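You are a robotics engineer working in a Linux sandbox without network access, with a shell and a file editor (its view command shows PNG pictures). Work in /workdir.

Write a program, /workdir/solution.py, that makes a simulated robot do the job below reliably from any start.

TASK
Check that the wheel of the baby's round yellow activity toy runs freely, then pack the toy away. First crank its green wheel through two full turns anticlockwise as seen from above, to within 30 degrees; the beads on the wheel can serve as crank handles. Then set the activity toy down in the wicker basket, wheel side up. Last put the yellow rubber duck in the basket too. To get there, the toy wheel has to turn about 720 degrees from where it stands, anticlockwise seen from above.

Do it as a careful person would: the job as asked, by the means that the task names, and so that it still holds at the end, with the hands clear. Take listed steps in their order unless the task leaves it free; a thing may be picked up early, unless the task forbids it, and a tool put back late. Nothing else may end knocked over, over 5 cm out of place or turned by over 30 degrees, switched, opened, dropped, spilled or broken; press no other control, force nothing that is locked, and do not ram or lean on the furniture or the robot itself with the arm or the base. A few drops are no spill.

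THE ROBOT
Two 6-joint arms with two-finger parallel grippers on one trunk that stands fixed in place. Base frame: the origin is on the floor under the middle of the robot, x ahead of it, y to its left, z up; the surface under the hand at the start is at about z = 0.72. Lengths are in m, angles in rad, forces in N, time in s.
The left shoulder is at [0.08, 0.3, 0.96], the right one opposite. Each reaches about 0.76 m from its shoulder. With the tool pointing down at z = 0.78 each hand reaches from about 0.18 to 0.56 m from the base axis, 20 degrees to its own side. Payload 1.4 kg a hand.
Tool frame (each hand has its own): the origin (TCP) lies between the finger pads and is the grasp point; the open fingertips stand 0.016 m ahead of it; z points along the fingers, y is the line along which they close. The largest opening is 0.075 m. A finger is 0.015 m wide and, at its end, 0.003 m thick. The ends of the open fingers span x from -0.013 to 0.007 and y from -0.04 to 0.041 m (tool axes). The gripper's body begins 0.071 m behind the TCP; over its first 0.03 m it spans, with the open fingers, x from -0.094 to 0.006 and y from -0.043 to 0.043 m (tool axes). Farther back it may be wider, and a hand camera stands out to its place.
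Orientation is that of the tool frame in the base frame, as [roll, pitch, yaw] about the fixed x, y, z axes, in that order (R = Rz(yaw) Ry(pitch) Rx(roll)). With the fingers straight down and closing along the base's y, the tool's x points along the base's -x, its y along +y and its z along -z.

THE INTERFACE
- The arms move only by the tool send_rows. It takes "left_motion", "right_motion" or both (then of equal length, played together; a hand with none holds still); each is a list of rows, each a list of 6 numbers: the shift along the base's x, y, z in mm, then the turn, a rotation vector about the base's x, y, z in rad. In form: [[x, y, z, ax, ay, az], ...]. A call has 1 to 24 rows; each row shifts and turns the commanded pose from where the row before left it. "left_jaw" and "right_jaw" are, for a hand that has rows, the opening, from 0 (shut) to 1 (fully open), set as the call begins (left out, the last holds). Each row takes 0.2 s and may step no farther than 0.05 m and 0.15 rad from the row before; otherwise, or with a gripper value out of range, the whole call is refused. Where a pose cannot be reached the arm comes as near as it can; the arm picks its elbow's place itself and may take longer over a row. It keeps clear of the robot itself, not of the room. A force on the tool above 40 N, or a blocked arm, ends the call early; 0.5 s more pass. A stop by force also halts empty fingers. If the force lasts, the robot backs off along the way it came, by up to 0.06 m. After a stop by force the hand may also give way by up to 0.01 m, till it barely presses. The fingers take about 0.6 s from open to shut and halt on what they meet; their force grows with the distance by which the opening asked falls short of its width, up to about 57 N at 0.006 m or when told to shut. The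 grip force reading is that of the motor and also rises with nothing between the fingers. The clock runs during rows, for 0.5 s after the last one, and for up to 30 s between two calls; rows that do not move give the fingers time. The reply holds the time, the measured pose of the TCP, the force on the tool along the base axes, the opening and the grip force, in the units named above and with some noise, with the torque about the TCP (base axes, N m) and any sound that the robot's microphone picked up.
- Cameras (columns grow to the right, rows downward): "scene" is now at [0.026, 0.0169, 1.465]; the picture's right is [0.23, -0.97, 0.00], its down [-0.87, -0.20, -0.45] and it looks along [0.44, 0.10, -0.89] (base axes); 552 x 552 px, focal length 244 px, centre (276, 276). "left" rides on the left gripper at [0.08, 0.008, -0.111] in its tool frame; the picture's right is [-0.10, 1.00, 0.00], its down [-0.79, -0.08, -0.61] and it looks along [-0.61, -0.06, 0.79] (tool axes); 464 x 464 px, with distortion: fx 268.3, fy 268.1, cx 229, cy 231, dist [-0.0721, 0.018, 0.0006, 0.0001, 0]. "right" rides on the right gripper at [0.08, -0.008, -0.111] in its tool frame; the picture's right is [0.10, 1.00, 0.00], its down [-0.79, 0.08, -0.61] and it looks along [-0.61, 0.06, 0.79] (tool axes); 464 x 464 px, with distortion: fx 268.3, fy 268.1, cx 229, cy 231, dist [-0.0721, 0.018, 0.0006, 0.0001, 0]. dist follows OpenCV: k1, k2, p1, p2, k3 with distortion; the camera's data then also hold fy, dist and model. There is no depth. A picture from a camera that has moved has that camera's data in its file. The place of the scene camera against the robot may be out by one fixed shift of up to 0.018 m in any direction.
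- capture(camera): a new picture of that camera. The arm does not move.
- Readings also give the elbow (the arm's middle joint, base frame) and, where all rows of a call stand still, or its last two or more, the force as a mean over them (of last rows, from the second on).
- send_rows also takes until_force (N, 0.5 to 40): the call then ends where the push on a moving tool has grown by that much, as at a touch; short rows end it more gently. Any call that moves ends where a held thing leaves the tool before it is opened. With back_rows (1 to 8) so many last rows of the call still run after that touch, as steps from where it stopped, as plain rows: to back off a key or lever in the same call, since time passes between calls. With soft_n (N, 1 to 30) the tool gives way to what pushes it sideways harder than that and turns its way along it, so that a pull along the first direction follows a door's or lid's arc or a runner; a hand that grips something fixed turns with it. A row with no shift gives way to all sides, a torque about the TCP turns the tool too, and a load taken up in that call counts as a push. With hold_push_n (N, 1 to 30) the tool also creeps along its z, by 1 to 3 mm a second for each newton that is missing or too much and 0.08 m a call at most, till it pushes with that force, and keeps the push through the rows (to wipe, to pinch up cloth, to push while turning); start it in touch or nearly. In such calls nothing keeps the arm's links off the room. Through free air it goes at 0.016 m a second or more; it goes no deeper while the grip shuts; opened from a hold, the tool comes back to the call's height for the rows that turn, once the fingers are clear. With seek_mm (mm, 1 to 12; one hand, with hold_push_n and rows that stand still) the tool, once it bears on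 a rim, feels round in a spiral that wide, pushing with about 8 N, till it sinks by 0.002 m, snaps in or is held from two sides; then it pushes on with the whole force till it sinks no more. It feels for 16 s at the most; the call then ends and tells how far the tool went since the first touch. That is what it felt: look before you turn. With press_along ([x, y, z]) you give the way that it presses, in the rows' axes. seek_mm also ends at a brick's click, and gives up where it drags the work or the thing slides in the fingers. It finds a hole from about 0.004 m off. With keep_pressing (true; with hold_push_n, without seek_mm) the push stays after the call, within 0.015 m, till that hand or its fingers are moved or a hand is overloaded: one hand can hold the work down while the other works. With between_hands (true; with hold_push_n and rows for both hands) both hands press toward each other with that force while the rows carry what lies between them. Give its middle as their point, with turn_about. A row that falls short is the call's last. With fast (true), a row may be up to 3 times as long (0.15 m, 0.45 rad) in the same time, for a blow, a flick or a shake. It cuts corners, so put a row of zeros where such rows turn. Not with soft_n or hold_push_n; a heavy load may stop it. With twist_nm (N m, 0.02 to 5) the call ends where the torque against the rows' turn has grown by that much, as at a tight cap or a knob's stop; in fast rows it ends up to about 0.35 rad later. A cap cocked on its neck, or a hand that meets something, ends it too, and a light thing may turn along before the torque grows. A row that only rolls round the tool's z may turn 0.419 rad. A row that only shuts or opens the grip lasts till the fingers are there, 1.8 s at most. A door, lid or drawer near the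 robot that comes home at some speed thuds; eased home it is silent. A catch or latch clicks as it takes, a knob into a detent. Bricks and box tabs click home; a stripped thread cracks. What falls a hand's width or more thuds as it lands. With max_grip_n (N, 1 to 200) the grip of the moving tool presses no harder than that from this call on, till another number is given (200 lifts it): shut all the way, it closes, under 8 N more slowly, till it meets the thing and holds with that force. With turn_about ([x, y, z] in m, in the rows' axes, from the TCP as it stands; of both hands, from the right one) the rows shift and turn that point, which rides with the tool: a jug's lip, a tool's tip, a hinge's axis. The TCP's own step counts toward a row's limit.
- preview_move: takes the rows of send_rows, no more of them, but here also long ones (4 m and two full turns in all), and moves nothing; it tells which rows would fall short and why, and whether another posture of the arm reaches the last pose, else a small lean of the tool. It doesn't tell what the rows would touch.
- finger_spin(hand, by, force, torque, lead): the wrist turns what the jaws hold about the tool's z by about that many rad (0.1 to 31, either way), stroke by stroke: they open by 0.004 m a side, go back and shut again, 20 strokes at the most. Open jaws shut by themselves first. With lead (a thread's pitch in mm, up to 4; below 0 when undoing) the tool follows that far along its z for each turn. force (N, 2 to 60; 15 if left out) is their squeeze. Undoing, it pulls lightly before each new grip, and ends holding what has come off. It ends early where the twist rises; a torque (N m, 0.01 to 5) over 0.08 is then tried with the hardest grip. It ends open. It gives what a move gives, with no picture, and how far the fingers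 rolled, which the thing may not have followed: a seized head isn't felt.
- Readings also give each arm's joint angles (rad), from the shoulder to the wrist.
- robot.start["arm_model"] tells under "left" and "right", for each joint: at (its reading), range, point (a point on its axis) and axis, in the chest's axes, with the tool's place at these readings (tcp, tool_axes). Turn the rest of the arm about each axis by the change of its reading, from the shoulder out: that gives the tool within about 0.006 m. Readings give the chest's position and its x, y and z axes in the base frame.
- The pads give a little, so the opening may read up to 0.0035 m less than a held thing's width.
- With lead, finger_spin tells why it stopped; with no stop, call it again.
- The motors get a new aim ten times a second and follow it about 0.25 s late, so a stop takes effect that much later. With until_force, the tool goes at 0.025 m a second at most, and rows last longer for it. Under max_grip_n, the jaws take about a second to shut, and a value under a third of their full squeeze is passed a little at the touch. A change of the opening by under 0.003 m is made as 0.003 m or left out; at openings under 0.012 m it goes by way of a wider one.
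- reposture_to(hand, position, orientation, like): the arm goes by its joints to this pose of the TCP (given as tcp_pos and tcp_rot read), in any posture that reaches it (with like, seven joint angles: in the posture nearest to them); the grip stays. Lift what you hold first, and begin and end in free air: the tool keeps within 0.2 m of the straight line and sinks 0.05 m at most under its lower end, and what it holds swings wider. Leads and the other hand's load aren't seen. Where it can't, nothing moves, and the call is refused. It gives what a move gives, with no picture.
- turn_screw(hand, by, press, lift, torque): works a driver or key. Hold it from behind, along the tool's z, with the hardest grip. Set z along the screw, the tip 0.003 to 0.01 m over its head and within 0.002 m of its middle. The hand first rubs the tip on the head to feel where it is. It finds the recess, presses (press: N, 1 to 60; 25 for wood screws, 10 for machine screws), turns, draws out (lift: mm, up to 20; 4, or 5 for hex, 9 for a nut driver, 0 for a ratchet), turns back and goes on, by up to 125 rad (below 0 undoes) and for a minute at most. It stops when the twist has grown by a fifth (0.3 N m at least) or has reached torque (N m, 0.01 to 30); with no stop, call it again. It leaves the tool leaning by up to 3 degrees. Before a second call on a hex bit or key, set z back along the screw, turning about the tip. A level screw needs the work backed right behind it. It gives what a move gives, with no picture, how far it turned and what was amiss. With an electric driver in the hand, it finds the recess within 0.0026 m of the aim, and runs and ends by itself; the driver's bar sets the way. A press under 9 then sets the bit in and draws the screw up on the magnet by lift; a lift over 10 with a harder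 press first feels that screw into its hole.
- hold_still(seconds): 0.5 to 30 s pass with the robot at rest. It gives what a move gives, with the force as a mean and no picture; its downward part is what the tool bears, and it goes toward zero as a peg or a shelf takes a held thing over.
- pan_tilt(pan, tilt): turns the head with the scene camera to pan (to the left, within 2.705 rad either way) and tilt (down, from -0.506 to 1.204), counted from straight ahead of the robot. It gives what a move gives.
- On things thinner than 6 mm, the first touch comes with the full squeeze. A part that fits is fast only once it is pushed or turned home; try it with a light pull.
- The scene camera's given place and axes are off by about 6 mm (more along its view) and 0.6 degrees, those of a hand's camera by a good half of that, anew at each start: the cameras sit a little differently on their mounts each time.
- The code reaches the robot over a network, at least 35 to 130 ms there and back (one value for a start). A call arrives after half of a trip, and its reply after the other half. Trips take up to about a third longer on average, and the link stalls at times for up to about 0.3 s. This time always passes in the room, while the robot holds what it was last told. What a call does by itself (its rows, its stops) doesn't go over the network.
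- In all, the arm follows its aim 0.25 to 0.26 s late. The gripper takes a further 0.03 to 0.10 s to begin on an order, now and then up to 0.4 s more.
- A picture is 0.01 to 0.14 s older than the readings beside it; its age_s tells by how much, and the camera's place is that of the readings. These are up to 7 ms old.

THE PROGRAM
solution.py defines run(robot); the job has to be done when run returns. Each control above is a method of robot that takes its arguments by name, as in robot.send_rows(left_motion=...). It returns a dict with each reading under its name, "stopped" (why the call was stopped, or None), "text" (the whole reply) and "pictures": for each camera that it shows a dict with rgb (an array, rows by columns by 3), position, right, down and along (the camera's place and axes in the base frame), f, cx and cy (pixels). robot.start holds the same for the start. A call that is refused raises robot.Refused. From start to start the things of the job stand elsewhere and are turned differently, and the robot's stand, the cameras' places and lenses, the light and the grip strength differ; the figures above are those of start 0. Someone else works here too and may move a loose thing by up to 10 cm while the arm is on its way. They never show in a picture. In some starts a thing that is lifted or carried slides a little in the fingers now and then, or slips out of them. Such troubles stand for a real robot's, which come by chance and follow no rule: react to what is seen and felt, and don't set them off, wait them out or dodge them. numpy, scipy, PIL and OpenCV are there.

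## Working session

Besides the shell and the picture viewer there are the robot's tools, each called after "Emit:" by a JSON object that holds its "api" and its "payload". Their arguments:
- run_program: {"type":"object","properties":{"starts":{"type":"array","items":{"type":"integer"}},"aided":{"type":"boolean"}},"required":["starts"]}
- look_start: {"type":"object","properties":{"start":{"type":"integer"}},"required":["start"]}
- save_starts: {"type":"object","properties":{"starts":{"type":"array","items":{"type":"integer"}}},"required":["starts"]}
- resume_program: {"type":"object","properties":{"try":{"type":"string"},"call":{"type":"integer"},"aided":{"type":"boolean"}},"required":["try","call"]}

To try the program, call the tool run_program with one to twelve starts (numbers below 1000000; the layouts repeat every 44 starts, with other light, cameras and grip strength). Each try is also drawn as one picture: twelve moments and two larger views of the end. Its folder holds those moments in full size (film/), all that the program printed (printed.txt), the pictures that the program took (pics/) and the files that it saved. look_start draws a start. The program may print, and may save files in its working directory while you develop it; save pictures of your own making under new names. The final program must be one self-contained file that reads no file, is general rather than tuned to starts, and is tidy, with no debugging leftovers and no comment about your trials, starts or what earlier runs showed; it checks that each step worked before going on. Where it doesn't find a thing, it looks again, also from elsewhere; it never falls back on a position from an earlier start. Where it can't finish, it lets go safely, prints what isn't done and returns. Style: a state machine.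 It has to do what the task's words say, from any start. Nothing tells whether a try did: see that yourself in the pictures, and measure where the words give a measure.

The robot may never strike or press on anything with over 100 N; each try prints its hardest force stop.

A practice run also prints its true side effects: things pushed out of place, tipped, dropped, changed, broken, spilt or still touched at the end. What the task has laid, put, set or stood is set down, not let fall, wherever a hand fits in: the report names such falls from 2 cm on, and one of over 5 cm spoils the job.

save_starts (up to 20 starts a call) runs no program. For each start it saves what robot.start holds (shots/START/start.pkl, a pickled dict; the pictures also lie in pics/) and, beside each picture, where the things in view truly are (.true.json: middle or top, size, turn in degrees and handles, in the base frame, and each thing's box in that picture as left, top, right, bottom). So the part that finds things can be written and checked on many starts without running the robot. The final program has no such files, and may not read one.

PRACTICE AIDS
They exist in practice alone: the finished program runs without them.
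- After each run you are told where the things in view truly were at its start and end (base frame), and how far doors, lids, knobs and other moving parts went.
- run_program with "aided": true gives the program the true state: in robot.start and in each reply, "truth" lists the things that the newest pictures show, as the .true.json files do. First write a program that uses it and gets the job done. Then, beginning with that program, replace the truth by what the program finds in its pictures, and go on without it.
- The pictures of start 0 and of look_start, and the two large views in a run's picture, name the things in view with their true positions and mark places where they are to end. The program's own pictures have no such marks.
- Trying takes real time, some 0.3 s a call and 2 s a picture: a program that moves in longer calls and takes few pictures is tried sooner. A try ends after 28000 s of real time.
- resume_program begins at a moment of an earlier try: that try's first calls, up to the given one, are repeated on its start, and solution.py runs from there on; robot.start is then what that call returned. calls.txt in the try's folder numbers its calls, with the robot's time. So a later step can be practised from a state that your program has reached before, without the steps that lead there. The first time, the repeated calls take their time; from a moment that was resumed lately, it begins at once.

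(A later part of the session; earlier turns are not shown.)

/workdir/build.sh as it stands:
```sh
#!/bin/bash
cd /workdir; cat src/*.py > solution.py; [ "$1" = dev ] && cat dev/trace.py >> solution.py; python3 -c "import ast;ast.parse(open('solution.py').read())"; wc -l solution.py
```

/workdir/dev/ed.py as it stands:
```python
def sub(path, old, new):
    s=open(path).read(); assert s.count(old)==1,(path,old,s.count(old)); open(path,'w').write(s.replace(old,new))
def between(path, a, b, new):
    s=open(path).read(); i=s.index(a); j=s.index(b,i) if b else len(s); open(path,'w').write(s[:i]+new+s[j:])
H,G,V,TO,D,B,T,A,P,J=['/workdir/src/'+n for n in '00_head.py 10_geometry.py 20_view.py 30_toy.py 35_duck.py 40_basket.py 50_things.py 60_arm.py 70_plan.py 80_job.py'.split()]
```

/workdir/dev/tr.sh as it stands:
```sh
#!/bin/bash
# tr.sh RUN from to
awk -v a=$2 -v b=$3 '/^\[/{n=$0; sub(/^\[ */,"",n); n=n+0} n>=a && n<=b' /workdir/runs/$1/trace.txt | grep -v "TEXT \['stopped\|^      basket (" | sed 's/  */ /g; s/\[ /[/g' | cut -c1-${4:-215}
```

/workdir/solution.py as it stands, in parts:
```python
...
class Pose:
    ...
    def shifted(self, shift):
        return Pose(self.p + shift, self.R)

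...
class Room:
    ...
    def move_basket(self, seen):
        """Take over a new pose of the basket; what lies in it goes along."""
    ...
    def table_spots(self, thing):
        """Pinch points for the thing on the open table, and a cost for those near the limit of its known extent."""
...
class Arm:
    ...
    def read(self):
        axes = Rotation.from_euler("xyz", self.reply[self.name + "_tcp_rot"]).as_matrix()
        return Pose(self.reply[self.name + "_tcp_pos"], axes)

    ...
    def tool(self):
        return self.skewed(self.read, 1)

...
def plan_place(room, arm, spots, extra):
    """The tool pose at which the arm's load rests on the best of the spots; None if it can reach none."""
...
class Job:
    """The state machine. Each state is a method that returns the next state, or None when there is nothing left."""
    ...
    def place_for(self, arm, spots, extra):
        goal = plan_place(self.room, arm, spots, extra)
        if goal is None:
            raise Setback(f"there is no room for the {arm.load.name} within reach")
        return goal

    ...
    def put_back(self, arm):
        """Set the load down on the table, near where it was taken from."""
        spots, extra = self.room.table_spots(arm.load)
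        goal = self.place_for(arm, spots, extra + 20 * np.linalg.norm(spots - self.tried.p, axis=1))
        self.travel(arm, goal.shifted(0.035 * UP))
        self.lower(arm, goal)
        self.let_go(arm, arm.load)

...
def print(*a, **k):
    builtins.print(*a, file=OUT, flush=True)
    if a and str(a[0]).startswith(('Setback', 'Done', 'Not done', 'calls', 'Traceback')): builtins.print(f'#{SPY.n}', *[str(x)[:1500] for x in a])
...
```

```bash
cd /workdir && dev/tr.sh 029_start145 255 380 | head -90
```

```text
[256 282.6] lift
[257 284.4] carry_to_table
 lowered: miss [5.6 4.9 -0.8] trail [6. 4.4 12.2] z [21.2 17.7 14.4 9.9 6.4 1.6 0.6 0.1 -0.3] Fz [2.1, 2.0, 3.1, 0.8, 1.1, 3.0, 2.8, 3.6, 5.2]
[268 296.7] release
 #272 duck q 0.79 at [0.467 -0.043 0.751] yaw -151 lean 0.0 in tool [-7.6 -0.6 66.9] miss [-42.7 -15.8 44.8] gap 0.0617 rise -0 
[272 300.0] survey
 basket by head (array([0.406, 0.155, 0.719]), 4.5, 0.84)
[276 306.9] decide
 plan left rubber duck cost 3.7 yaw -108 tilt -8 stroke 0 stop False
[276 306.9] approach
 #282 rubber duck NOT SEEN 
 #283 rubber duck NOT SEEN 
Setback: the rubber duck is not in view
[283 324.1] recover
[283 324.1] survey
 basket by head (array([0.406, 0.155, 0.719]), 4.4, 0.84)
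[287 335.8] decide
 plan right rubber duck cost 10.6 yaw 22 tilt 0 stroke 0 stop True
[287 335.8] approach
 #292 duck q 0.67 at [0.455 -0.146 0.749] yaw -147 lean 0.0 in tool [-18.7 12.7 72.3] miss [-3.1 -19.2 69.3] gap 0.0678 rise -0 
[292 348.1] decide
 plan right rubber duck cost 9.7 yaw 19 tilt 0 stroke 0 stop True
[292 348.1] approach
 #297 duck q 0.61 at [0.456 -0.143 0.746] yaw -146 lean 0.0 in tool [-3.6 4.9 76.1] miss [2.6 -4.1 73. ] gap 0.0678 rise 2 
[297 356.1] grip
 #299 duck q 0.77 at [0.454 -0.143 0.755] yaw -146 lean 0.0 in tool [-3.1 1.8 27.6] miss [1.7 -0.8 24.5] gap 0.0678 rise 6 
 #301 duck q 0.76 at [0.454 -0.143 0.75 ] yaw -146 lean 0.0 in tool [-3.7 1.2 9.6] miss [1. -0.8 6.6] gap 0.0678 rise 2 
 #303 duck q 0.74 at [0.454 -0.144 0.754] yaw -145 lean 0.0 in tool [-2.2 -1.2 1.2] miss [0.6 2.1 -1.8] gap 0.0678 rise 3 
[304 362.5] lift
[305 364.3] carry_to_table
 lowered: miss [1.4 0.5 -0.3] trail [2.8 0.2 12.7] z [22.7 17. 14.2 11. 6.7 3. 0.4 0.2 -0. ] Fz [1.4, 0.9, 0.9, 1.3, 0.9, 0.6, 1.5, 3.6, 4.1]
[316 374.2] release
 #320 duck q 0.72 at [0.396 -0.087 0.746] yaw -146 lean 0.0 in tool [-8. -0.2 61.9] miss [-2. -1.6 59.1] gap 0.0617 rise -0 
[320 377.6] survey
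 basket by head (array([0.407, 0.156, 0.718]), 4.5, 0.82)
[323 383.2] decide
 plan left rubber duck cost 3.5 yaw -99 tilt 0 stroke 0 stop False
[323 383.2] approach
 #329 duck q 0.92 at [0.389 -0.107 0.747] yaw -149 lean 0.0 in tool [-20.1 11.2 74.2] miss [7.8 18.3 71.1] gap 0.0679 rise -4 
[329 400.7] decide
 plan left rubber duck cost 3.0 yaw -107 tilt 0 stroke 0 stop False
[329 400.7] approach
 #334 duck q 0.87 at [0.388 -0.108 0.752] yaw -150 lean 0.0 in tool [-7.1 -0.6 71.5] miss [2.5 1.1 68.5] gap 0.0679 rise -1 
[334 408.5] grip
 #337 duck q 0.96 at [0.387 -0.109 0.753] yaw -149 lean 0.0 in tool [-4.1 1.7 22.8] miss [-0.3 1.4 19.8] gap 0.0679 rise -1 
 #339 duck q 0.97 at [0.388 -0.108 0.751] yaw -149 lean 0.0 in tool [-3.9 0.2 9.7] miss [-0.1 0.2 6.7] gap 0.0679 rise -3 
 #341 duck q 0.96 at [0.388 -0.108 0.752] yaw -149 lean 0.0 in tool [-3.8 -0.9 2.7] miss [0.1 -0.9 -0.3] gap 0.0679 rise -3 
[342 414.9] lift
[343 416.6] carry_to_basket
 basket by head (array([0.404, 0.156, 0.717]), 4.5, 0.75)
 lowered: miss [0.4 -0.1 -4.4] trail [0.8 -2. 12.6] z [142.6 123.5 100.2 83.5 58.7 38.3 26.7 23.5 19.9 15.6 10.9 7.4 3.2 0.2 -0.5 -0.9] Fz [2.0, 2.5, 0.8, 1.9, 0.4, 1.2, 1.4, 1.0, 0.9, 1.8, 0.9, 1.1, 0.9, 1.1, 5.0, 
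[363 437.4] release
 #367 duck q 0.66 at [0.5 0.192 0.761] yaw -111 lean 0.0 in tool [-1.4 4.5 52.9] miss [-6.6 1.7 50. ] gap 0.0619 rise -4 
[367 440.8] survey
 basket by head (array([0.406, 0.155, 0.719]), 4.5, 0.84)
[371 450.5] decide
[371 450.5] verify
 #374 toy q 0.89 at [0.357 0.151 0.741] yaw 5 lean 0.0 in tool [-36.1 -23.8 219.1] turned 720.3 skew [1.8 3. ] gap 0.0619 rise -4 
 #374 duck q 0.76 at [0.502 0.185 0.751] yaw -92 lean 0.0 in tool [-163.4 47.3 207. ] miss [-173.3 16.8 203.7] gap 0.0619 rise -4 
[374 455.4] finish
Done: the wheel turned 720 degrees; the toy and the duck are in the basket.
calls 376 time 460.5 cpu 47
```

View /workdir/runs/029_start145/film.png

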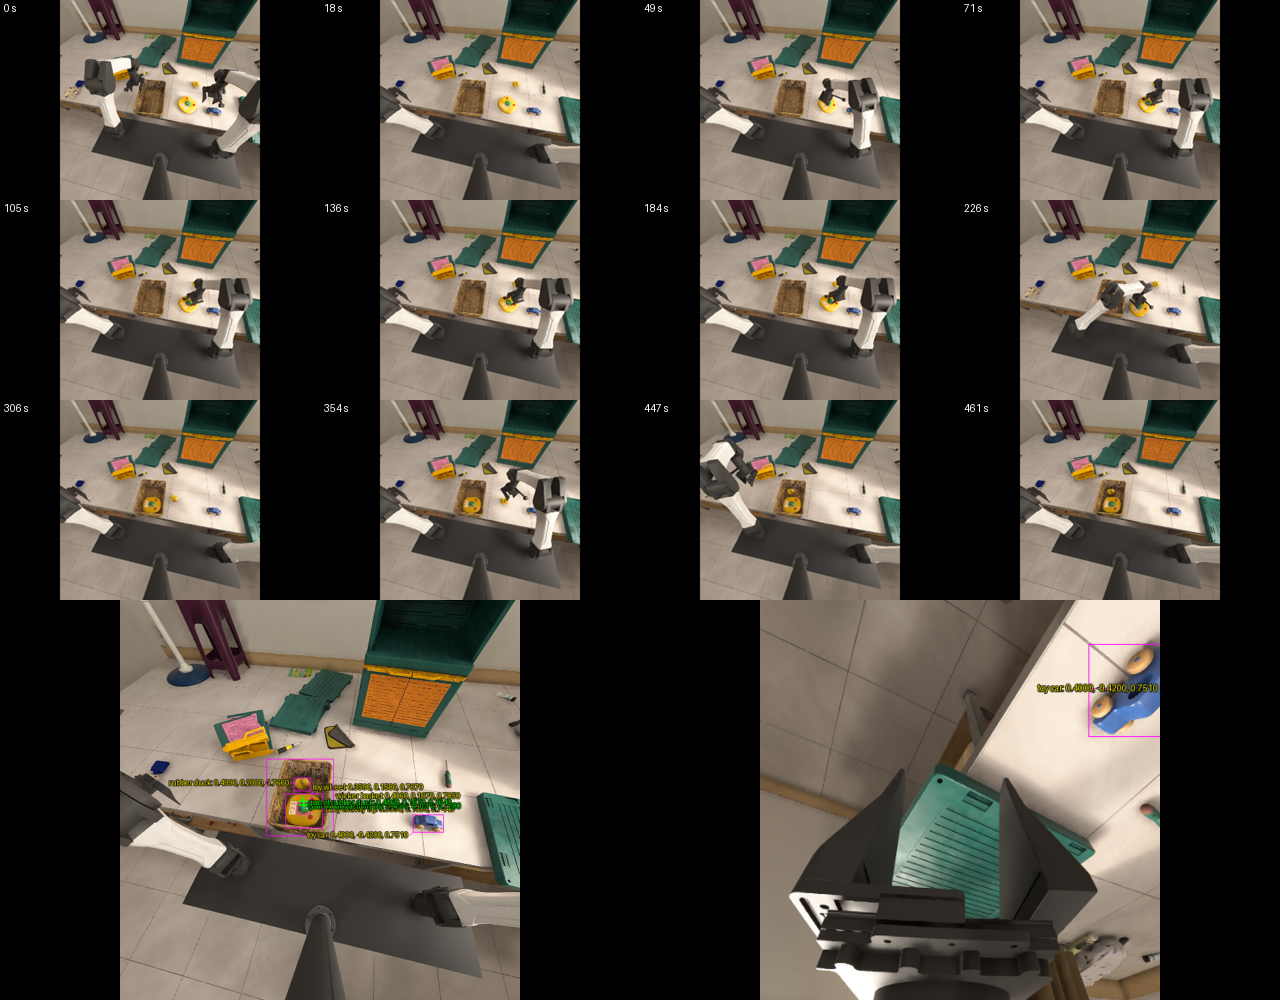

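```bash
cd /workdir && cat dev/drop.py | head -30; cat > dev/shift.py <<'EOF'


# ---- experiment: displace beliefs
_approach0, _carry0 = Job.approach, Job.carry_to_basket
def approach(self):
    st = self.__dict__.setdefault('_x', dict(n=0, rng=np.random.default_rng(int(abs(self.robot.start['left_tcp_pos'][0]) * 1e4 + self.robot.start['pictures']['scene']['rgb'].sum() % 1000))))
    st['n'] += 1
    if st['n'] == 4 and self.plan.thing is self.toy:
        a = st['rng'].uniform(0, 6.28); d = 0.07 * np.array([np.cos(a), np.sin(a), 0])
        old = self.toy.pose; self.toy.pose = old.shifted(d)
        print('Setback (none) toy belief shifted', d)
        return self.decide
    return _approach0(self)
def carry_to_basket(self):
    st = self._x; key = self.plan.thing.name
    if key not in st:
        st[key] = 1
        a = st['rng'].uniform(0, 6.28); d = 0.07 * np.array([np.cos(a), abs(np.sin(a)) * -np.sign(self.room.basket.p[1] - self.plan.arm.tool.p[1]), 0])
        self.room.move_basket(self.room.basket.shifted(d))
        print('Setback (none) basket belief shifted', d)
    return _carry0(self)
Job.approach, Job.carry_to_basket = approach, carry_to_basket
EOF
./build.sh dev && cat dev/shift.py >> solution.py
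```

```text
# ---- development: let go on purpose over the basket's rim, to practise the recovery
CASES = {0: ('toy', 0.0), 1: ('toy', -0.03), 2: ('toy', 0.03), 3: ('duck', 0.0), 4: ('duck', -0.02), 5: ('duck', 0.06)}
_travel = Job.travel
def travel(self, arm, goal):
    key = int(round(self.robot.start['left_ft_force'][0] * 10)) % 3 + CASE_BASE
    kind, inside = CASES[key]
    thing = getattr(self, kind)
    if arm.load is thing and not self.plan.stopovers and not getattr(self, 'dropped', False):
        route = plan_route(self.room, arm, goal)
        fine = arm.along([arm.stance(arm.tool), *route], 0.004, 0.1)
        depth = [-box_distance(self.room.basket.local((Pose(*arm.unfold(s)) * arm.in_hand).apply(thing.middle))[:2], RIM_HALF - RIM_TUBE) for s in fine]
        k = int(np.argmax(np.array(depth) > inside))
        if k:
            self.dropped = True
            builtins.print('DROP', kind, inside)
            arm.follow(fine[:k + 1][::-1][::5][::-1])
            arm.set_jaws(0.075)
    _travel(self, arm, goal)
Job.travel = travel
1789 solution.py
```

Emit:
{"api": "run_program", "payload": {"starts": [1,2,3,5]}}

```text
start 1: the program ran to its end; ended at 469 s after 446 calls; force stops 0; side effects: none; picture: runs/030_start1/film.png
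truly, at the start (base frame, m): toy wheel middle [0.549, -0.192, 0.759], turned to 0.0 degrees (shut 0.0, open 180.0); baby activity toy middle [0.549, -0.19, 0.736], turned 6.0 degrees; wicker basket top [0.435, 0.203, 0.728], turned 66.0 degrees; rubber duck middle [0.504, -0.396, 0.758], turned 144.0 degrees; wicker basket middle [0.435, 0.203, 0.785], turned 66.0 degrees; toy car middle [0.4, -0.42, 0.751], turned -90.0 degrees; left toy key middle [0.508, -0.233, 0.754], slid to -0.0 (shut 0.0, open 0.003); right toy key middle [0.598, -0.223, 0.754], slid to -0.0 (shut 0.0, open 0.003); screwdriver middle [0.768, 0.351, 0.733], turned 42.0 degrees; screwdriver middle [0.73, -0.568, 0.731], turned 84.0 degrees
truly, at the end (base frame, m): toy wheel middle [0.416, 0.155, 0.767], turned to 721.4 degrees (shut 0.0, open 180.0); baby activity toy middle [0.417, 0.157, 0.744], turned -20.0 degrees; wicker basket top [0.435, 0.203, 0.728], turned 66.0 degrees; rubber duck middle [0.457, 0.296, 0.766], turned -132.0 degrees; wicker basket middle [0.435, 0.203, 0.785], turned 66.0 degrees; toy car middle [0.4, -0.42, 0.751], turned -90.0 degrees
truly, parts that move: toy wheel turns from 0 (shut) to 180 (open) degrees: 0 at the start, 0 to 722.3 on the way, 721.4 at the end; left toy key slides from 0 (shut) to 3 (open) mm: -0 at the start, -0 to -0 on the way, -0 at the end; right toy key slides from 0 (shut) to 3 (open) mm: -0 at the start, -0 to -0 on the way, -0 at the end; right pink door pivot pin slides from 0 (shut) to 8 (open) mm: -0 at the start, -0 to -0 on the way, -0 at the end
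#78 Setback (none) toy belief shifted [0.06  0.036 0.   ]
#190 Setback: the fingers missed the activity toy
#327 Setback (none) basket belief shifted [ 0.064 -0.027  0.   ]
#411 Setback (none) basket belief shifted [-0.029 -0.063  0.   ]
#446 Done: the wheel turned 721 degrees; the toy and the duck are in the basket.
#446 calls 446 time 469.0 cpu 26

start 2: the program ran to its end; ended at 377 s after 301 calls; force stops 0; side effects: none; picture: runs/030_start2/film.png
truly, at the start (base frame, m): toy wheel middle [0.292, -0.132, 0.759], turned to 0.0 degrees (shut 0.0, open 180.0); baby activity toy middle [0.291, -0.134, 0.736], turned 154.0 degrees; wicker basket top [0.382, 0.208, 0.728], turned -144.0 degrees; rubber duck middle [0.608, -0.23, 0.758], turned -52.0 degrees; wicker basket middle [0.382, 0.208, 0.785], turned -144.0 degrees; toy car middle [0.35, -0.42, 0.751], turned -90.0 degrees; left toy key middle [0.348, -0.12, 0.754], slid to -0.0 (shut 0.0, open 0.003); right toy key middle [0.267, -0.08, 0.754], slid to -0.0 (shut 0.0, open 0.003); screwdriver middle [0.718, 0.351, 0.733], turned 42.0 degrees; screwdriver middle [0.68, -0.568, 0.731], turned 84.0 degrees; loose right pink cabinet door middle [0.692, 0.627, 0.855], turned 132.0 degrees
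truly, at the end (base frame, m): toy wheel middle [0.425, 0.232, 0.767], turned to 713.9 degrees (shut 0.0, open 180.0); baby activity toy middle [0.424, 0.231, 0.744], turned 136.0 degrees; wicker basket top [0.382, 0.208, 0.728], turned -144.0 degrees; rubber duck middle [0.315, 0.136, 0.766], turned -135.0 degrees; wicker basket middle [0.382, 0.208, 0.785], turned -144.0 degrees; toy car middle [0.35, -0.42, 0.751], turned -90.0 degrees; right toy key middle [0.417, 0.289, 0.762], slid to -0.0 (shut 0.0, open 0.003)
truly, parts that move: toy wheel turns from 0 (shut) to 180 (open) degrees: 0 at the start, -0.1 to 714 on the way, 713.9 at the end; left toy key slides from 0 (shut) to 3 (open) mm: -0 at the start, -0 to -0 on the way, -0 at the end; right toy key slides from 0 (shut) to 3 (open) mm: -0 at the start, -0 to -0 on the way, -0 at the end; right pink door pivot pin slides from 0 (shut) to 8 (open) mm: -0 at the start, -0 to -0 on the way, -0 at the end; right orange cabinet door turns from 0 (shut) to 150 (open) degrees: 0 at the start, 0 to 0 on the way, 0 at the end; left orange cabinet door turns from 0 (shut) to 150 (open) degrees: 0 at the start, 0 to 0 on the way, 0 at the end
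#60 Setback (none) toy belief shifted [ 0.023 -0.066  0.   ]
#145 Setback (none) basket belief shifted [ 0.04  -0.057  0.   ]
#182 Setback: the rubber duck is not in view
#243 Setback: the left arm stopped in row 6 (left hand): the held thing left the tool; the commanded pose is now the measured one
#245 Setback: the rubber duck slipped out of the left hand
#267 Setback (none) basket belief shifted [ 0.054 -0.044  0.   ]
#301 Done: the wheel turned 714 degrees; the toy and the duck are in the basket.
#301 calls 301 time 376.8 cpu 46

start 3: the program ran to its end; ended at 374 s after 324 calls; force stops 0; side effects: none; picture: runs/030_start3/film.png
truly, at the start (base frame, m): toy wheel middle [0.459, -0.182, 0.759], turned to 0.0 degrees (shut 0.0, open 180.0); baby activity toy middle [0.461, -0.182, 0.736], turned -101.0 degrees; wicker basket top [0.443, 0.291, 0.728], turned -3.0 degrees; rubber duck middle [0.656, -0.298, 0.758], turned 116.0 degrees; wicker basket middle [0.443, 0.291, 0.785], turned -3.0 degrees; right toy key middle [0.415, -0.219, 0.754], slid to -0.0 (shut 0.0, open 0.003); toy car middle [0.45, -0.37, 0.751], turned -90.0 degrees; left toy key middle [0.432, -0.131, 0.754], slid to -0.0 (shut 0.0, open 0.003); screwdriver middle [0.818, 0.401, 0.733], turned 42.0 degrees
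truly, at the end (base frame, m): toy wheel middle [0.5, 0.284, 0.767], turned to 710.8 degrees (shut 0.0, open 180.0); baby activity toy middle [0.502, 0.285, 0.744], turned -82.0 degrees; wicker basket top [0.443, 0.291, 0.728], turned -3.0 degrees; rubber duck middle [0.35, 0.315, 0.766], turned 172.0 degrees; wicker basket middle [0.443, 0.291, 0.785], turned -3.0 degrees; toy car middle [0.45, -0.37, 0.751], turned -90.0 degrees; left toy key middle [0.458, 0.324, 0.762], slid to -0.0 (shut 0.0, open 0.003)
truly, parts that move: toy wheel turns from 0 (shut) to 180 (open) degrees: 0 at the start, 0 to 719.8 on the way, 710.8 at the end; right toy key slides from 0 (shut) to 3 (open) mm: -0 at the start, -0 to -0 on the way, -0 at the end; left toy key slides from 0 (shut) to 3 (open) mm: -0 at the start, -0 to -0 on the way, -0 at the end; left pink door pivot pin slides from 0 (shut) to 8 (open) mm: -0 at the start, -0 to -0 on the way, -0 at the end; left teal door pivot pin slides from 0 (shut) to 8 (open) mm: -0 at the start, -0 to -0 on the way, -0 at the end; right orange cabinet door turns from 0 (shut) to 150 (open) degrees: 0 at the start, 0 to 0 on the way, 0 at the end
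#66 Setback (none) toy belief shifted [ 0.048 -0.051  0.   ]
#199 Setback (none) basket belief shifted [ 0.028 -0.064  0.   ]
#289 Setback (none) basket belief shifted [-0.052 -0.046  0.   ]
#324 Done: the wheel turned 711 degrees; the toy and the duck are in the basket.
#324 calls 324 time 373.9 cpu 34

start 5: the program ran to its end; ended at 387 s after 321 calls; force stops 0; side effects: none; picture: runs/030_start5/film.png
truly, at the start (base frame, m): toy wheel middle [0.46, -0.003, 0.759], turned to 0.0 degrees (shut 0.0, open 180.0); baby activity toy middle [0.46, -0.005, 0.736], turned -173.0 degrees; wicker basket top [0.428, 0.356, 0.728], turned 167.0 degrees; rubber duck middle [0.522, -0.175, 0.758], turned 139.0 degrees; wicker basket middle [0.428, 0.356, 0.785], turned 167.0 degrees; toy car middle [0.35, -0.32, 0.751], turned -90.0 degrees; right toy key middle [0.411, 0.027, 0.754], slid to -0.0 (shut 0.0, open 0.003); left toy key middle [0.5, 0.038, 0.754], slid to -0.0 (shut 0.0, open 0.003); left teal door handle screw middle [0.648, 0.582, 0.754], turned to -0.0 degrees (shut 0.0, open 720.0); left pink door pivot pin middle [0.697, 0.577, 0.785], slid to -0.0 (shut 0.0, open 0.008); left pink door handle screw middle [0.69, 0.612, 0.806], turned to -0.0 degrees (shut 0.0, open 720.0)
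truly, at the end (base frame, m): toy wheel middle [0.48, 0.344, 0.767], turned to 716.5 degrees (shut 0.0, open 180.0); baby activity toy middle [0.48, 0.342, 0.744], turned 171.0 degrees; wicker basket top [0.428, 0.356, 0.728], turned 167.0 degrees; rubber duck middle [0.33, 0.342, 0.766], turned 153.0 degrees; wicker basket middle [0.428, 0.356, 0.785], turned 167.0 degrees; toy car middle [0.35, -0.32, 0.751], turned -90.0 degrees; cabinet top panel middle [0.334, -0.815, 0.74], turned -94.0 degrees; right toy key middle [0.441, 0.387, 0.762], slid to -0.0 (shut 0.0, open 0.003); right pink door handle screw middle [0.541, 0.683, 0.884], turned to 0.0 degrees (shut 0.0, open 720.0)
truly, parts that move: toy wheel turns from 0 (shut) to 180 (open) degrees: 0 at the start, 0 to 718.7 on the way, 716.5 at the end; right toy key slides from 0 (shut) to 3 (open) mm: -0 at the start, -0 to -0 on the way, -0 at the end; left toy key slides from 0 (shut) to 3 (open) mm: -0 at the start, -0 to -0 on the way, -0 at the end; left teal door handle screw turns from 0 (shut) to 720 (open) degrees: -0 at the start, -0 to -0 on the way, -0 at the end; left pink door pivot pin slides from 0 (shut) to 8 (open) mm: -0 at the start, -0 to -0 on the way, -0 at the end; left pink door handle screw turns from 0 (shut) to 720 (open) degrees: -0 at the start, -0 to -0 on the way, -0 at the end; right pink door pivot pin slides from 0 (shut) to 8 (open) mm: -0 at the start, -0 to -0 on the way, -0 at the end; left teal door pivot pin slides from 0 (shut) to 8 (open) mm: -0 at the start, -0 to -0 on the way, -0 at the end
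#70 Setback (none) toy belief shifted [-0.04   0.057  0.   ]
#196 Setback (none) basket belief shifted [-0.069 -0.014  0.   ]
#281 Setback (none) basket belief shifted [ 0.067 -0.02   0.   ]
#321 Done: the wheel turned 717 degrees; the toy and the duck are in the basket.
#321 calls 321 time 387.3 cpu 23
```

```bash
cd /workdir && dev/tr.sh 030_start1 160 215; echo ------; dev/tr.sh 030_start2 225 270
```

```text
[163 167.2] decide
 plan right activity toy cost 4.3 yaw -52 tilt 16 stroke 100 stop False
[163 167.2] approach
 #168 toy q 0.89 at [0.579 -0.193 0.737] yaw 29 lean 0.0 in tool [-3.5 3.2 77.6] miss [-18.2 11.7 59. ] turned 608.9 skew [-1.8 2.2] gap 0.071 rise -2 
[168 170.0] grip
 #171 toy q 0.82 at [0.58 -0.193 0.736] yaw 29 lean 0.0 in tool [1.8 -1. 41.6] miss [-4.4 4.7 26. ] turned 609.0 skew [-1.8 2.3] gap 0.071 rise -3 
 #178 toy q 0.75 at [0.581 -0.193 0.738] yaw 29 lean 0.0 in tool [-1.3 1.5 19.5] miss [-3.2 0.8 3.8] turned 609.1 skew [-1.8 2.3] gap 0.071 rise -3 
 #186 toy q 0.73 at [0.58 -0.191 0.735] yaw 29 lean 0.0 in tool [0.1 0.5 12.9] miss [-0.2 -0.4 -2.1] turned 609.0 skew [-1.8 2.3] gap 0.0711 rise -4 
 #189 toy q 0.74 at [0.58 -0.191 0.737] yaw 29 lean 0.0 in tool [0.1 1. 14.5] miss [-0.9 -0.5 -0.6] turned 609.0 skew [-1.8 2.3] gap 0.071 rise -3 
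Setback: the fingers missed the activity toy
[190 186.1] recover
[193 189.5] survey
 basket by head (array([0.438, 0.201, 0.722]), 66.0, 0.68)
[196 195.0] decide
 plan right activity toy cost 12.1 yaw 28 tilt 16 stroke 0 stop True
[196 195.0] approach
 #201 toy q 0.95 at [0.573 -0.21 0.738] yaw 29 lean 0.0 in tool [17.6 -6. 76.3] miss [-6.3 4.7 64.5] turned 572.2 skew [-2.3 1.3] gap 0.0706 rise -3 
[201 202.5] decide
 plan right activity toy cost 6.6 yaw -70 tilt 24 stroke 140 stop False
[201 202.5] approach
 #206 toy q 0.81 at [0.575 -0.209 0.734] yaw 29 lean 0.0 in tool [-1.7 7.3 75.6] miss [-17.3 19.5 55. ] turned 572.3 skew [-1.6 2.5] gap 0.0706 rise -4 
[206 208.0] grip
 #209 toy q 0.68 at [0.575 -0.21 0.736] yaw 29 lean 0.0 in tool [-0.4 1.1 40.5] miss [-7.1 10.3 22.3] turned 571.9 skew [-1.6 2.8] gap 0.0706 rise -2 
 #212 toy q 0.66 at [0.576 -0.21 0.737] yaw 29 lean 0.0 in tool [2.6 0.2 19.9] miss [-0.9 1.2 4.6] turned 571.9 skew [-1.8 2.9] gap 0.0706 rise -1 
 #215 toy q 0.65 at [0.576 -0.21 0.736] yaw 29 lean 0.0 in tool [3.1 -0.6 15.4] miss [0.9 -0.6 0.8] turned 571.8 skew [-1.9 2.9] gap 0.0706 rise -2 
------
[230 283.0] decide
 plan left rubber duck cost 4.6 yaw 93 tilt -8 stroke 0 stop False
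[230 283.0] approach
 #235 duck q 0.88 at [0.349 -0.065 0.752] yaw -76 lean 0.0 in tool [-7.3 1.4 72.2] miss [5.5 3.6 69. ] gap 0.0675 rise 4 
[235 291.1] grip
 #237 duck q 0.90 at [0.347 -0.066 0.752] yaw -76 lean 0.0 in tool [-2. 3.1 33.7] miss [6.6 2.1 30.2] gap 0.0675 rise 3 
 #239 duck q 0.90 at [0.347 -0.065 0.752] yaw -77 lean 0.0 in tool [-4.3 -0.7 7.1] miss [-0.2 0.7 4.1] gap 0.0675 rise 2 
 #241 duck q 0.90 at [0.347 -0.065 0.751] yaw -77 lean 0.0 in tool [-3.8 0.3 3.6] miss [0.4 -0.1 0.6] gap 0.0675 rise 1 
[242 296.5] lift
 STOP stopped in row 6 (left hand): the held thing left the tool; the commanded pose is now the measured one
Setback: the left arm stopped in row 6 (left hand): the held thing left the tool; the commanded pose is now the measured one
[243 298.6] recover
Setback: the rubber duck slipped out of the left hand
[245 299.8] recover
[248 303.3] survey
 basket by head (array([0.388, 0.209, 0.724]), 36.0, 0.85)
[252 311.1] decide
 plan right rubber duck cost 5.0 yaw 64 tilt 8 stroke 0 stop False
[252 311.1] approach
 #258 duck q 0.68 at [0.329 -0.08 0.748] yaw -78 lean 0.0 in tool [-9.2 13.4 73. ] miss [15. -11.4 69. ] gap 0.0683 rise 1 
[258 326.4] grip
 #260 duck q 0.81 at [0.327 -0.082 0.753] yaw -78 lean 0.0 in tool [-2.3 6.1 30.5] miss [6. -1. 27.5] gap 0.0683 rise 4 
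 #262 duck q 0.91 at [0.327 -0.082 0.752] yaw -78 lean 0.0 in tool [-4.5 0.4 6.6] miss [0.5 -0.9 3.5] gap 0.0683 rise 2 
 #265 duck q 0.82 at [0.327 -0.083 0.752] yaw -79 lean 0.0 in tool [-3. -3.1 -0.5] miss [-3.3 1. -3.3] gap 0.0683 rise 1 
[266 332.7] lift
Setback (none) basket belief shifted [0.054 -0.044 0. ]
[267 334.4] carry_to_basket
 basket by head (array([0.385, 0.204, 0.731]), 35.7, 0.71)
 basket by head (array([0.384, 0.205, 0.73 ]), 35.8, 0.63)
 lowered: miss [1.2 0.5 -1.2] trail [1. 1.5 11.8] z [140.3 122.6 97.5 74.6 50.3 26. 20.7 18. 14.9 11.7 7.4 3.1 1.7 1.2] Fz [2.1, 1.9, 1.7, 2.0, 1.2, 1.3, 0.2, 0.0, 0.7, 1.5, 1.1, -0.6, 2.2, 4.5]
```

```bash
cd /workdir && cat dev/t_log.py; python3 dev/t_log.py 030_start1 171 194; ls runs/030_start1/pics | sed -n 1,200p | tr '\n' ' '
```

```text
import pickle, sys, numpy as np
np.set_printoptions(precision=4, suppress=True, linewidth=220)
run, a, b = sys.argv[1], int(sys.argv[2]), int(sys.argv[3])
start, log, views = pickle.load(open(f'runs/{run}/log.pkl', 'rb'))
for n in range(a, b + 1):
    name, k, r = log[n - 1]
    arms = [x for x in ('left', 'right') if x + '_motion' in k] or ([k['hand']] if 'hand' in k else [])
    s = f'{n} {name} '
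    for x in arms:
        if x + '_motion' in k: s += f"{x} rows {len(k[x + '_motion'])} sum {np.sum(k[x + '_motion'], 0).round(3)} "
        if x + '_tcp_pos' in r: s += f"pos {np.array(r[x + '_tcp_pos'])} rot {r[x + '_tcp_rot']} F {r[x + '_ft_force']} gap {r[x+'_finger_gap']} q {r[x + '_joint angles']}"
    print(s, r.get('stopped') or '')
171 capture  
172 send_rows right rows 2 sum [  3.104  -3.655 -20.184  -0.001   0.008   0.003] pos [ 0.5754 -0.1895  0.7792] rot [3.096, 0.277, 2.433] F [-6.5, -1.3, 0.8] gap 0.071 q [0.208, 1.117, 0.0, 0.904, 0.915, 1.761, 0.89] 
173 send_rows right rows 1 sum [ 0.694  0.727  1.479  0.003 -0.008 -0.002] pos [ 0.5772 -0.1892  0.7792] rot [3.089, 0.278, 2.429] F [-0.6, 0.3, 0.6] gap 0.071 q [0.206, 1.117, 0.0, 0.902, 0.908, 1.758, 0.89] 
174 send_rows right rows 1 sum [-1.104  0.428  1.488 -0.001 -0.002  0.   ] pos [ 0.5754 -0.1878  0.7776] rot [3.093, 0.276, 2.433] F [10.6, 2.4, -0.7] gap 0.071 q [0.209, 1.117, 0.0, 0.909, 0.906, 1.758, 0.89] 
175 send_rows right rows 1 sum [ 0.692 -0.974  3.086  0.    -0.006 -0.003] pos [ 0.5745 -0.1893  0.7752] rot [3.095, 0.276, 2.433] F [5.7, 1.0, -1.7] gap 0.071 q [0.208, 1.117, 0.0, 0.92, 0.897, 1.759, 0.89] 
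176 send_rows right rows 1 sum [ 1.593  0.525  5.481  0.002 -0.008 -0.002] pos [ 0.5744 -0.1891  0.7756] rot [3.095, 0.276, 2.433] F [-0.5, 0.3, -1.8] gap 0.071 q [0.208, 1.115, 0.0, 0.92, 0.899, 1.759, 0.89] 
177 send_rows right rows 1 sum [ 1.693  0.325  5.082  0.002 -0.008 -0.002] pos [ 0.575  -0.189   0.7799] rot [3.091, 0.277, 2.426] F [4.1, 0.7, -2.5] gap 0.071 q [0.208, 1.107, 0.0, 0.92, 0.902, 1.759, 0.895] 
178 capture  
179 send_rows right rows 1 sum [ 3.219 -0.839 -3.835 -0.001 -0.005  0.004] pos [ 0.5797 -0.1888  0.7832] rot [3.077, 0.288, 2.424] F [-5.2, -1.5, -0.6] gap 0.071 q [0.206, 1.108, 0.0, 0.906, 0.899, 1.759, 0.892] 
180 send_rows right rows 1 sum [-1.464 -1.022 -7.133 -0.004  0.012  0.001] pos [ 0.5825 -0.1892  0.7838] rot [3.068, 0.293, 2.421] F [8.8, 2.3, 0.6] gap 0.071 q [0.204, 1.108, 0.0, 0.904, 0.892, 1.759, 0.892] 
181 send_rows right rows 1 sum [-4.256 -0.614 -7.73  -0.007  0.021  0.001] pos [ 0.578  -0.1896  0.7773] rot [3.088, 0.281, 2.428] F [-5.4, -0.3, 1.1] gap 0.071 q [0.206, 1.121, 0.0, 0.904, 0.901, 1.761, 0.892] 
182 send_rows right rows 1 sum [ 0.226 -0.233 -1.243 -0.001 -0.001  0.001] pos [ 0.5778 -0.19    0.7749] rot [3.091, 0.279, 2.428] F [-6.9, -0.6, 0.8] gap 0.071 q [0.204, 1.127, 0.0, 0.901, 0.901, 1.759, 0.892] 
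183 send_rows right rows 1 sum [ 0.423  0.163  1.155  0.    -0.004  0.002] pos [ 0.5775 -0.1897  0.775 ] rot [3.091, 0.279, 2.428] F [-6.3, -0.5, -0.5] gap 0.071 q [0.206, 1.127, 0.0, 0.901, 0.902, 1.759, 0.892] 
184 send_rows right rows 1 sum [ 0.723 -0.136  1.057  0.    -0.004  0.002] pos [ 0.5783 -0.1896  0.7749] rot [3.089, 0.283, 2.435] F [-3.7, -0.7, 0.2] gap 0.071 q [0.206, 1.127, 0.0, 0.901, 0.897, 1.761, 0.885] 
185 send_rows right rows 1 sum [-0.072 -0.23   1.142  0.001  0.    -0.006] pos [ 0.5775 -0.1891  0.7728] rot [3.091, 0.281, 2.433] F [-8.3, -1.5, 0.8] gap 0.0711 q [0.208, 1.127, 0.0, 0.908, 0.892, 1.761, 0.888] 
186 capture  
187 send_rows right rows 1 sum [ 0.207  0.447  2.142  0.001 -0.002 -0.004] pos [ 0.5777 -0.1902  0.7735] rot [3.089, 0.281, 2.429] F [0.4, -0.1, -0.8] gap 0.071 q [0.206, 1.127, 0.0, 0.908, 0.892, 1.761, 0.888] 
188 send_rows right rows 1 sum [ 0.008  1.546  1.445 -0.001 -0.    -0.   ] pos [ 0.5767 -0.1893  0.7746] rot [3.093, 0.279, 2.433] F [-4.5, -0.6, -1.1] gap 0.071 q [0.208, 1.127, 0.0, 0.902, 0.901, 1.761, 0.89] 
189 capture  
190 send_rows right rows 1 sum [0. 0. 0. 0. 0. 0.] pos [ 0.5821 -0.1888  0.7855] rot [3.077, 0.292, 2.424] F [0.1, -0.7, 1.4] gap 0.0 q [0.206, 1.114, 0.0, 0.885, 0.911, 1.763, 0.892] 
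191 send_rows right rows 1 sum [ 3.87   1.321  8.484  0.007 -0.016  0.002] pos [ 0.5815 -0.189   0.7865] rot [3.079, 0.29, 2.426] F [-6.6, -1.8, 0.8] gap 0.0 q [0.206, 1.114, 0.0, 0.883, 0.916, 1.761, 0.892] 
192 send_rows right rows 1 sum [0. 0. 0. 0. 0. 0.] pos [ 0.5864 -0.1867  0.7877] rot [3.058, 0.3, 2.421] F [-3.5, 0.1, 0.3] gap 0.0675 q [0.206, 1.112, 0.0, 0.881, 0.897, 1.758, 0.892] 
193 send_rows right rows 5 sum [-11.5    12.958  64.364   0.009  -0.017   0.003] pos [ 0.568  -0.1776  0.8392] rot [3.073, 0.283, 2.431] F [0.0, -0.7, -1.7] gap 0.0675 q [0.23, 1.007, 0.0, 0.876, 1.033, 1.758, 0.911] 
194 preview_move right rows 12 sum [-412.625 -375.932  141.351    0.158    0.18    -0.5  ]  
000_left.json 000_left.png 000_right.json 000_right.png 000_scene.json 000_scene.png 006_scene.json 006_scene.png 009_scene.json 009_scene.png 010_left.json 010_left.png 013_scene.json 013_scene.png 019_right.json 019_right.png 024_right.json 024_right.png 028_right.json 028_right.png 031_right.json 031_right.png 033_right.json 033_right.png 043_right.json 043_right.png 049_right.json 049_right.png 053_right.json 053_right.png 061_right.json 061_right.png 069_right.json 069_right.png 078_right.json 078_right.png 081_right.json 081_right.png 091_right.json 091_right.png 097_right.json 097_right.png 103_right.json 103_right.png 111_right.json 111_right.png 117_right.json 117_right.png 126_right.json 126_right.png 135_right.json 135_right.png 143_right.json 143_right.png 149_right.json 149_right.png 154_right.json 154_right.png 159_right.json 159_right.png 166_right.json 166_right.png 173_right.json 173_right.png 181_right.json 181_right.png 187_right.json 187_right.png 192_right.json 192_right.png 195_right.json 195_right.png 203_right.json 203_right.png 211_right.json 211_right.png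 215_right.json 215_right.png 223_scene.json 223_scene.png 228_right.json 228_right.png 234_right.json 234_right.png 237_right.json 237_right.png 240_right.json 240_right.png 243_right.json 243_right.png 251_right.json 251_right.png 256_right.json 256_right.png 259_right.json 259_right.png 268_right.json 268_right.png 276_right.json 276_right.png 285_right.json 285_right.png 290_right.json 290_right.png 293_right.json 293_right.png 300_right.json 300_right.png 303_scene.json 303_scene.png 308_right.json 308_right.png 311_right.json 311_right.png 314_right.json 314_right.png 319_right.json 319_right.png 322_right.json 322_right.png 325_right.json 325_right.png 339_right.json 339_right.png 342_scene.json 342_scene.png 348_left.json 348_left.png 351_left.json 351_left.png 353_left.json 353_left.png 358_left.json 358_left.png 362_left.json 362_left.png 366_left.json 366_left.png 367_scene.json 367_scene.png 370_left.json 370_left.png 371_scene.json 371_scene.png 391_left.json 391_left.png 396_scene.json 396_scene.png 401_right.json 401_right.png 403_right.json 403_right.png 407_right.json 407_right.png 410_right.json 410_right.png 430_right.json 430_right.png 435_scene.json 435_scene.png 441_left.json 441_left.png 443_left.json 443_left.png 445_left.json 445_left.png 447_left.json 447_left.png 454_scene.json 454_scene.png 457_scene.json 457_scene.png 477_left.json 477_left.png 480_scene.json 480_scene.png 483_left.json 483_left.png 
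```

```bash
cd /workdir && python3 - <<'EOF'
exec(open('dev/ed.py').read())
sub(J, '''        """Set the load down on the table, near where it was taken from."""
        spots, extra = self.room.table_spots(arm.load)
        goal = self.place_for(arm, spots, extra + 20 * np.linalg.norm(spots - self.tried.p, axis=1))
''', '''        """Set the load down on the open table near where it was taken from, or else on that very spot."""
        spots, extra = self.room.table_spots(arm.load)
        extra = extra + 20 * np.linalg.norm(spots - self.tried.p, axis=1)
        goal = plan_place(self.room, arm, spots, extra) or self.tried
''')
EOF
./build.sh; awk 'length>120{print FILENAME": "FNR}' solution.py; python3 -m pyflakes solution.py 2>&1 | head; grep -n "print(\|open(\|pickle\|truth\|start [0-9]" solution.py
python3 - <<'EOF'
import ast, re, collections
src = open('/workdir/solution.py').read()
t = ast.parse(src)
names = collections.Counter(re.findall(r'[A-Za-z_][A-Za-z_0-9]*', src))
defs = set()
for n in ast.walk(t):
    if isinstance(n, (ast.FunctionDef, ast.ClassDef)): defs.add(n.name)
    if isinstance(n, ast.Name) and isinstance(n.ctx, ast.Store): defs.add(n.id)
    if isinstance(n, ast.Attribute) and isinstance(n.ctx, ast.Store): defs.add(n.attr)
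    if isinstance(n, ast.arg): defs.add(n.arg)
    if isinstance(n, ast.alias): defs.add(n.name)
print([d for d in defs if names[d] < 2])
# unused locals / args per function
for f in ast.walk(t):
    if isinstance(f, ast.FunctionDef):
        st = {n.id for n in ast.walk(f) if isinstance(n, ast.Name) and isinstance(n.ctx, ast.Store)} | {a.arg for a in f.args.args}
        ld = {n.id for n in ast.walk(f) if isinstance(n, ast.Name) and isinstance(n.ctx, ast.Load)}
        u = st - ld - {'_', 'self'}
        if u: print(f.name, u)
EOF
```

```text
1706 solution.py
python3.13: No module named pyflakes
1339:                print("Setback:", trouble)
1532:        print(f"Done: the wheel turned {np.degrees(self.turned):.0f} degrees; the toy and the duck are in the basket.")
1551:                print("Setback:", trouble)
1552:        print("Not done:", "; ".join(self.undone()) or "the last look into the basket")
['numpy', '__mul__']
```

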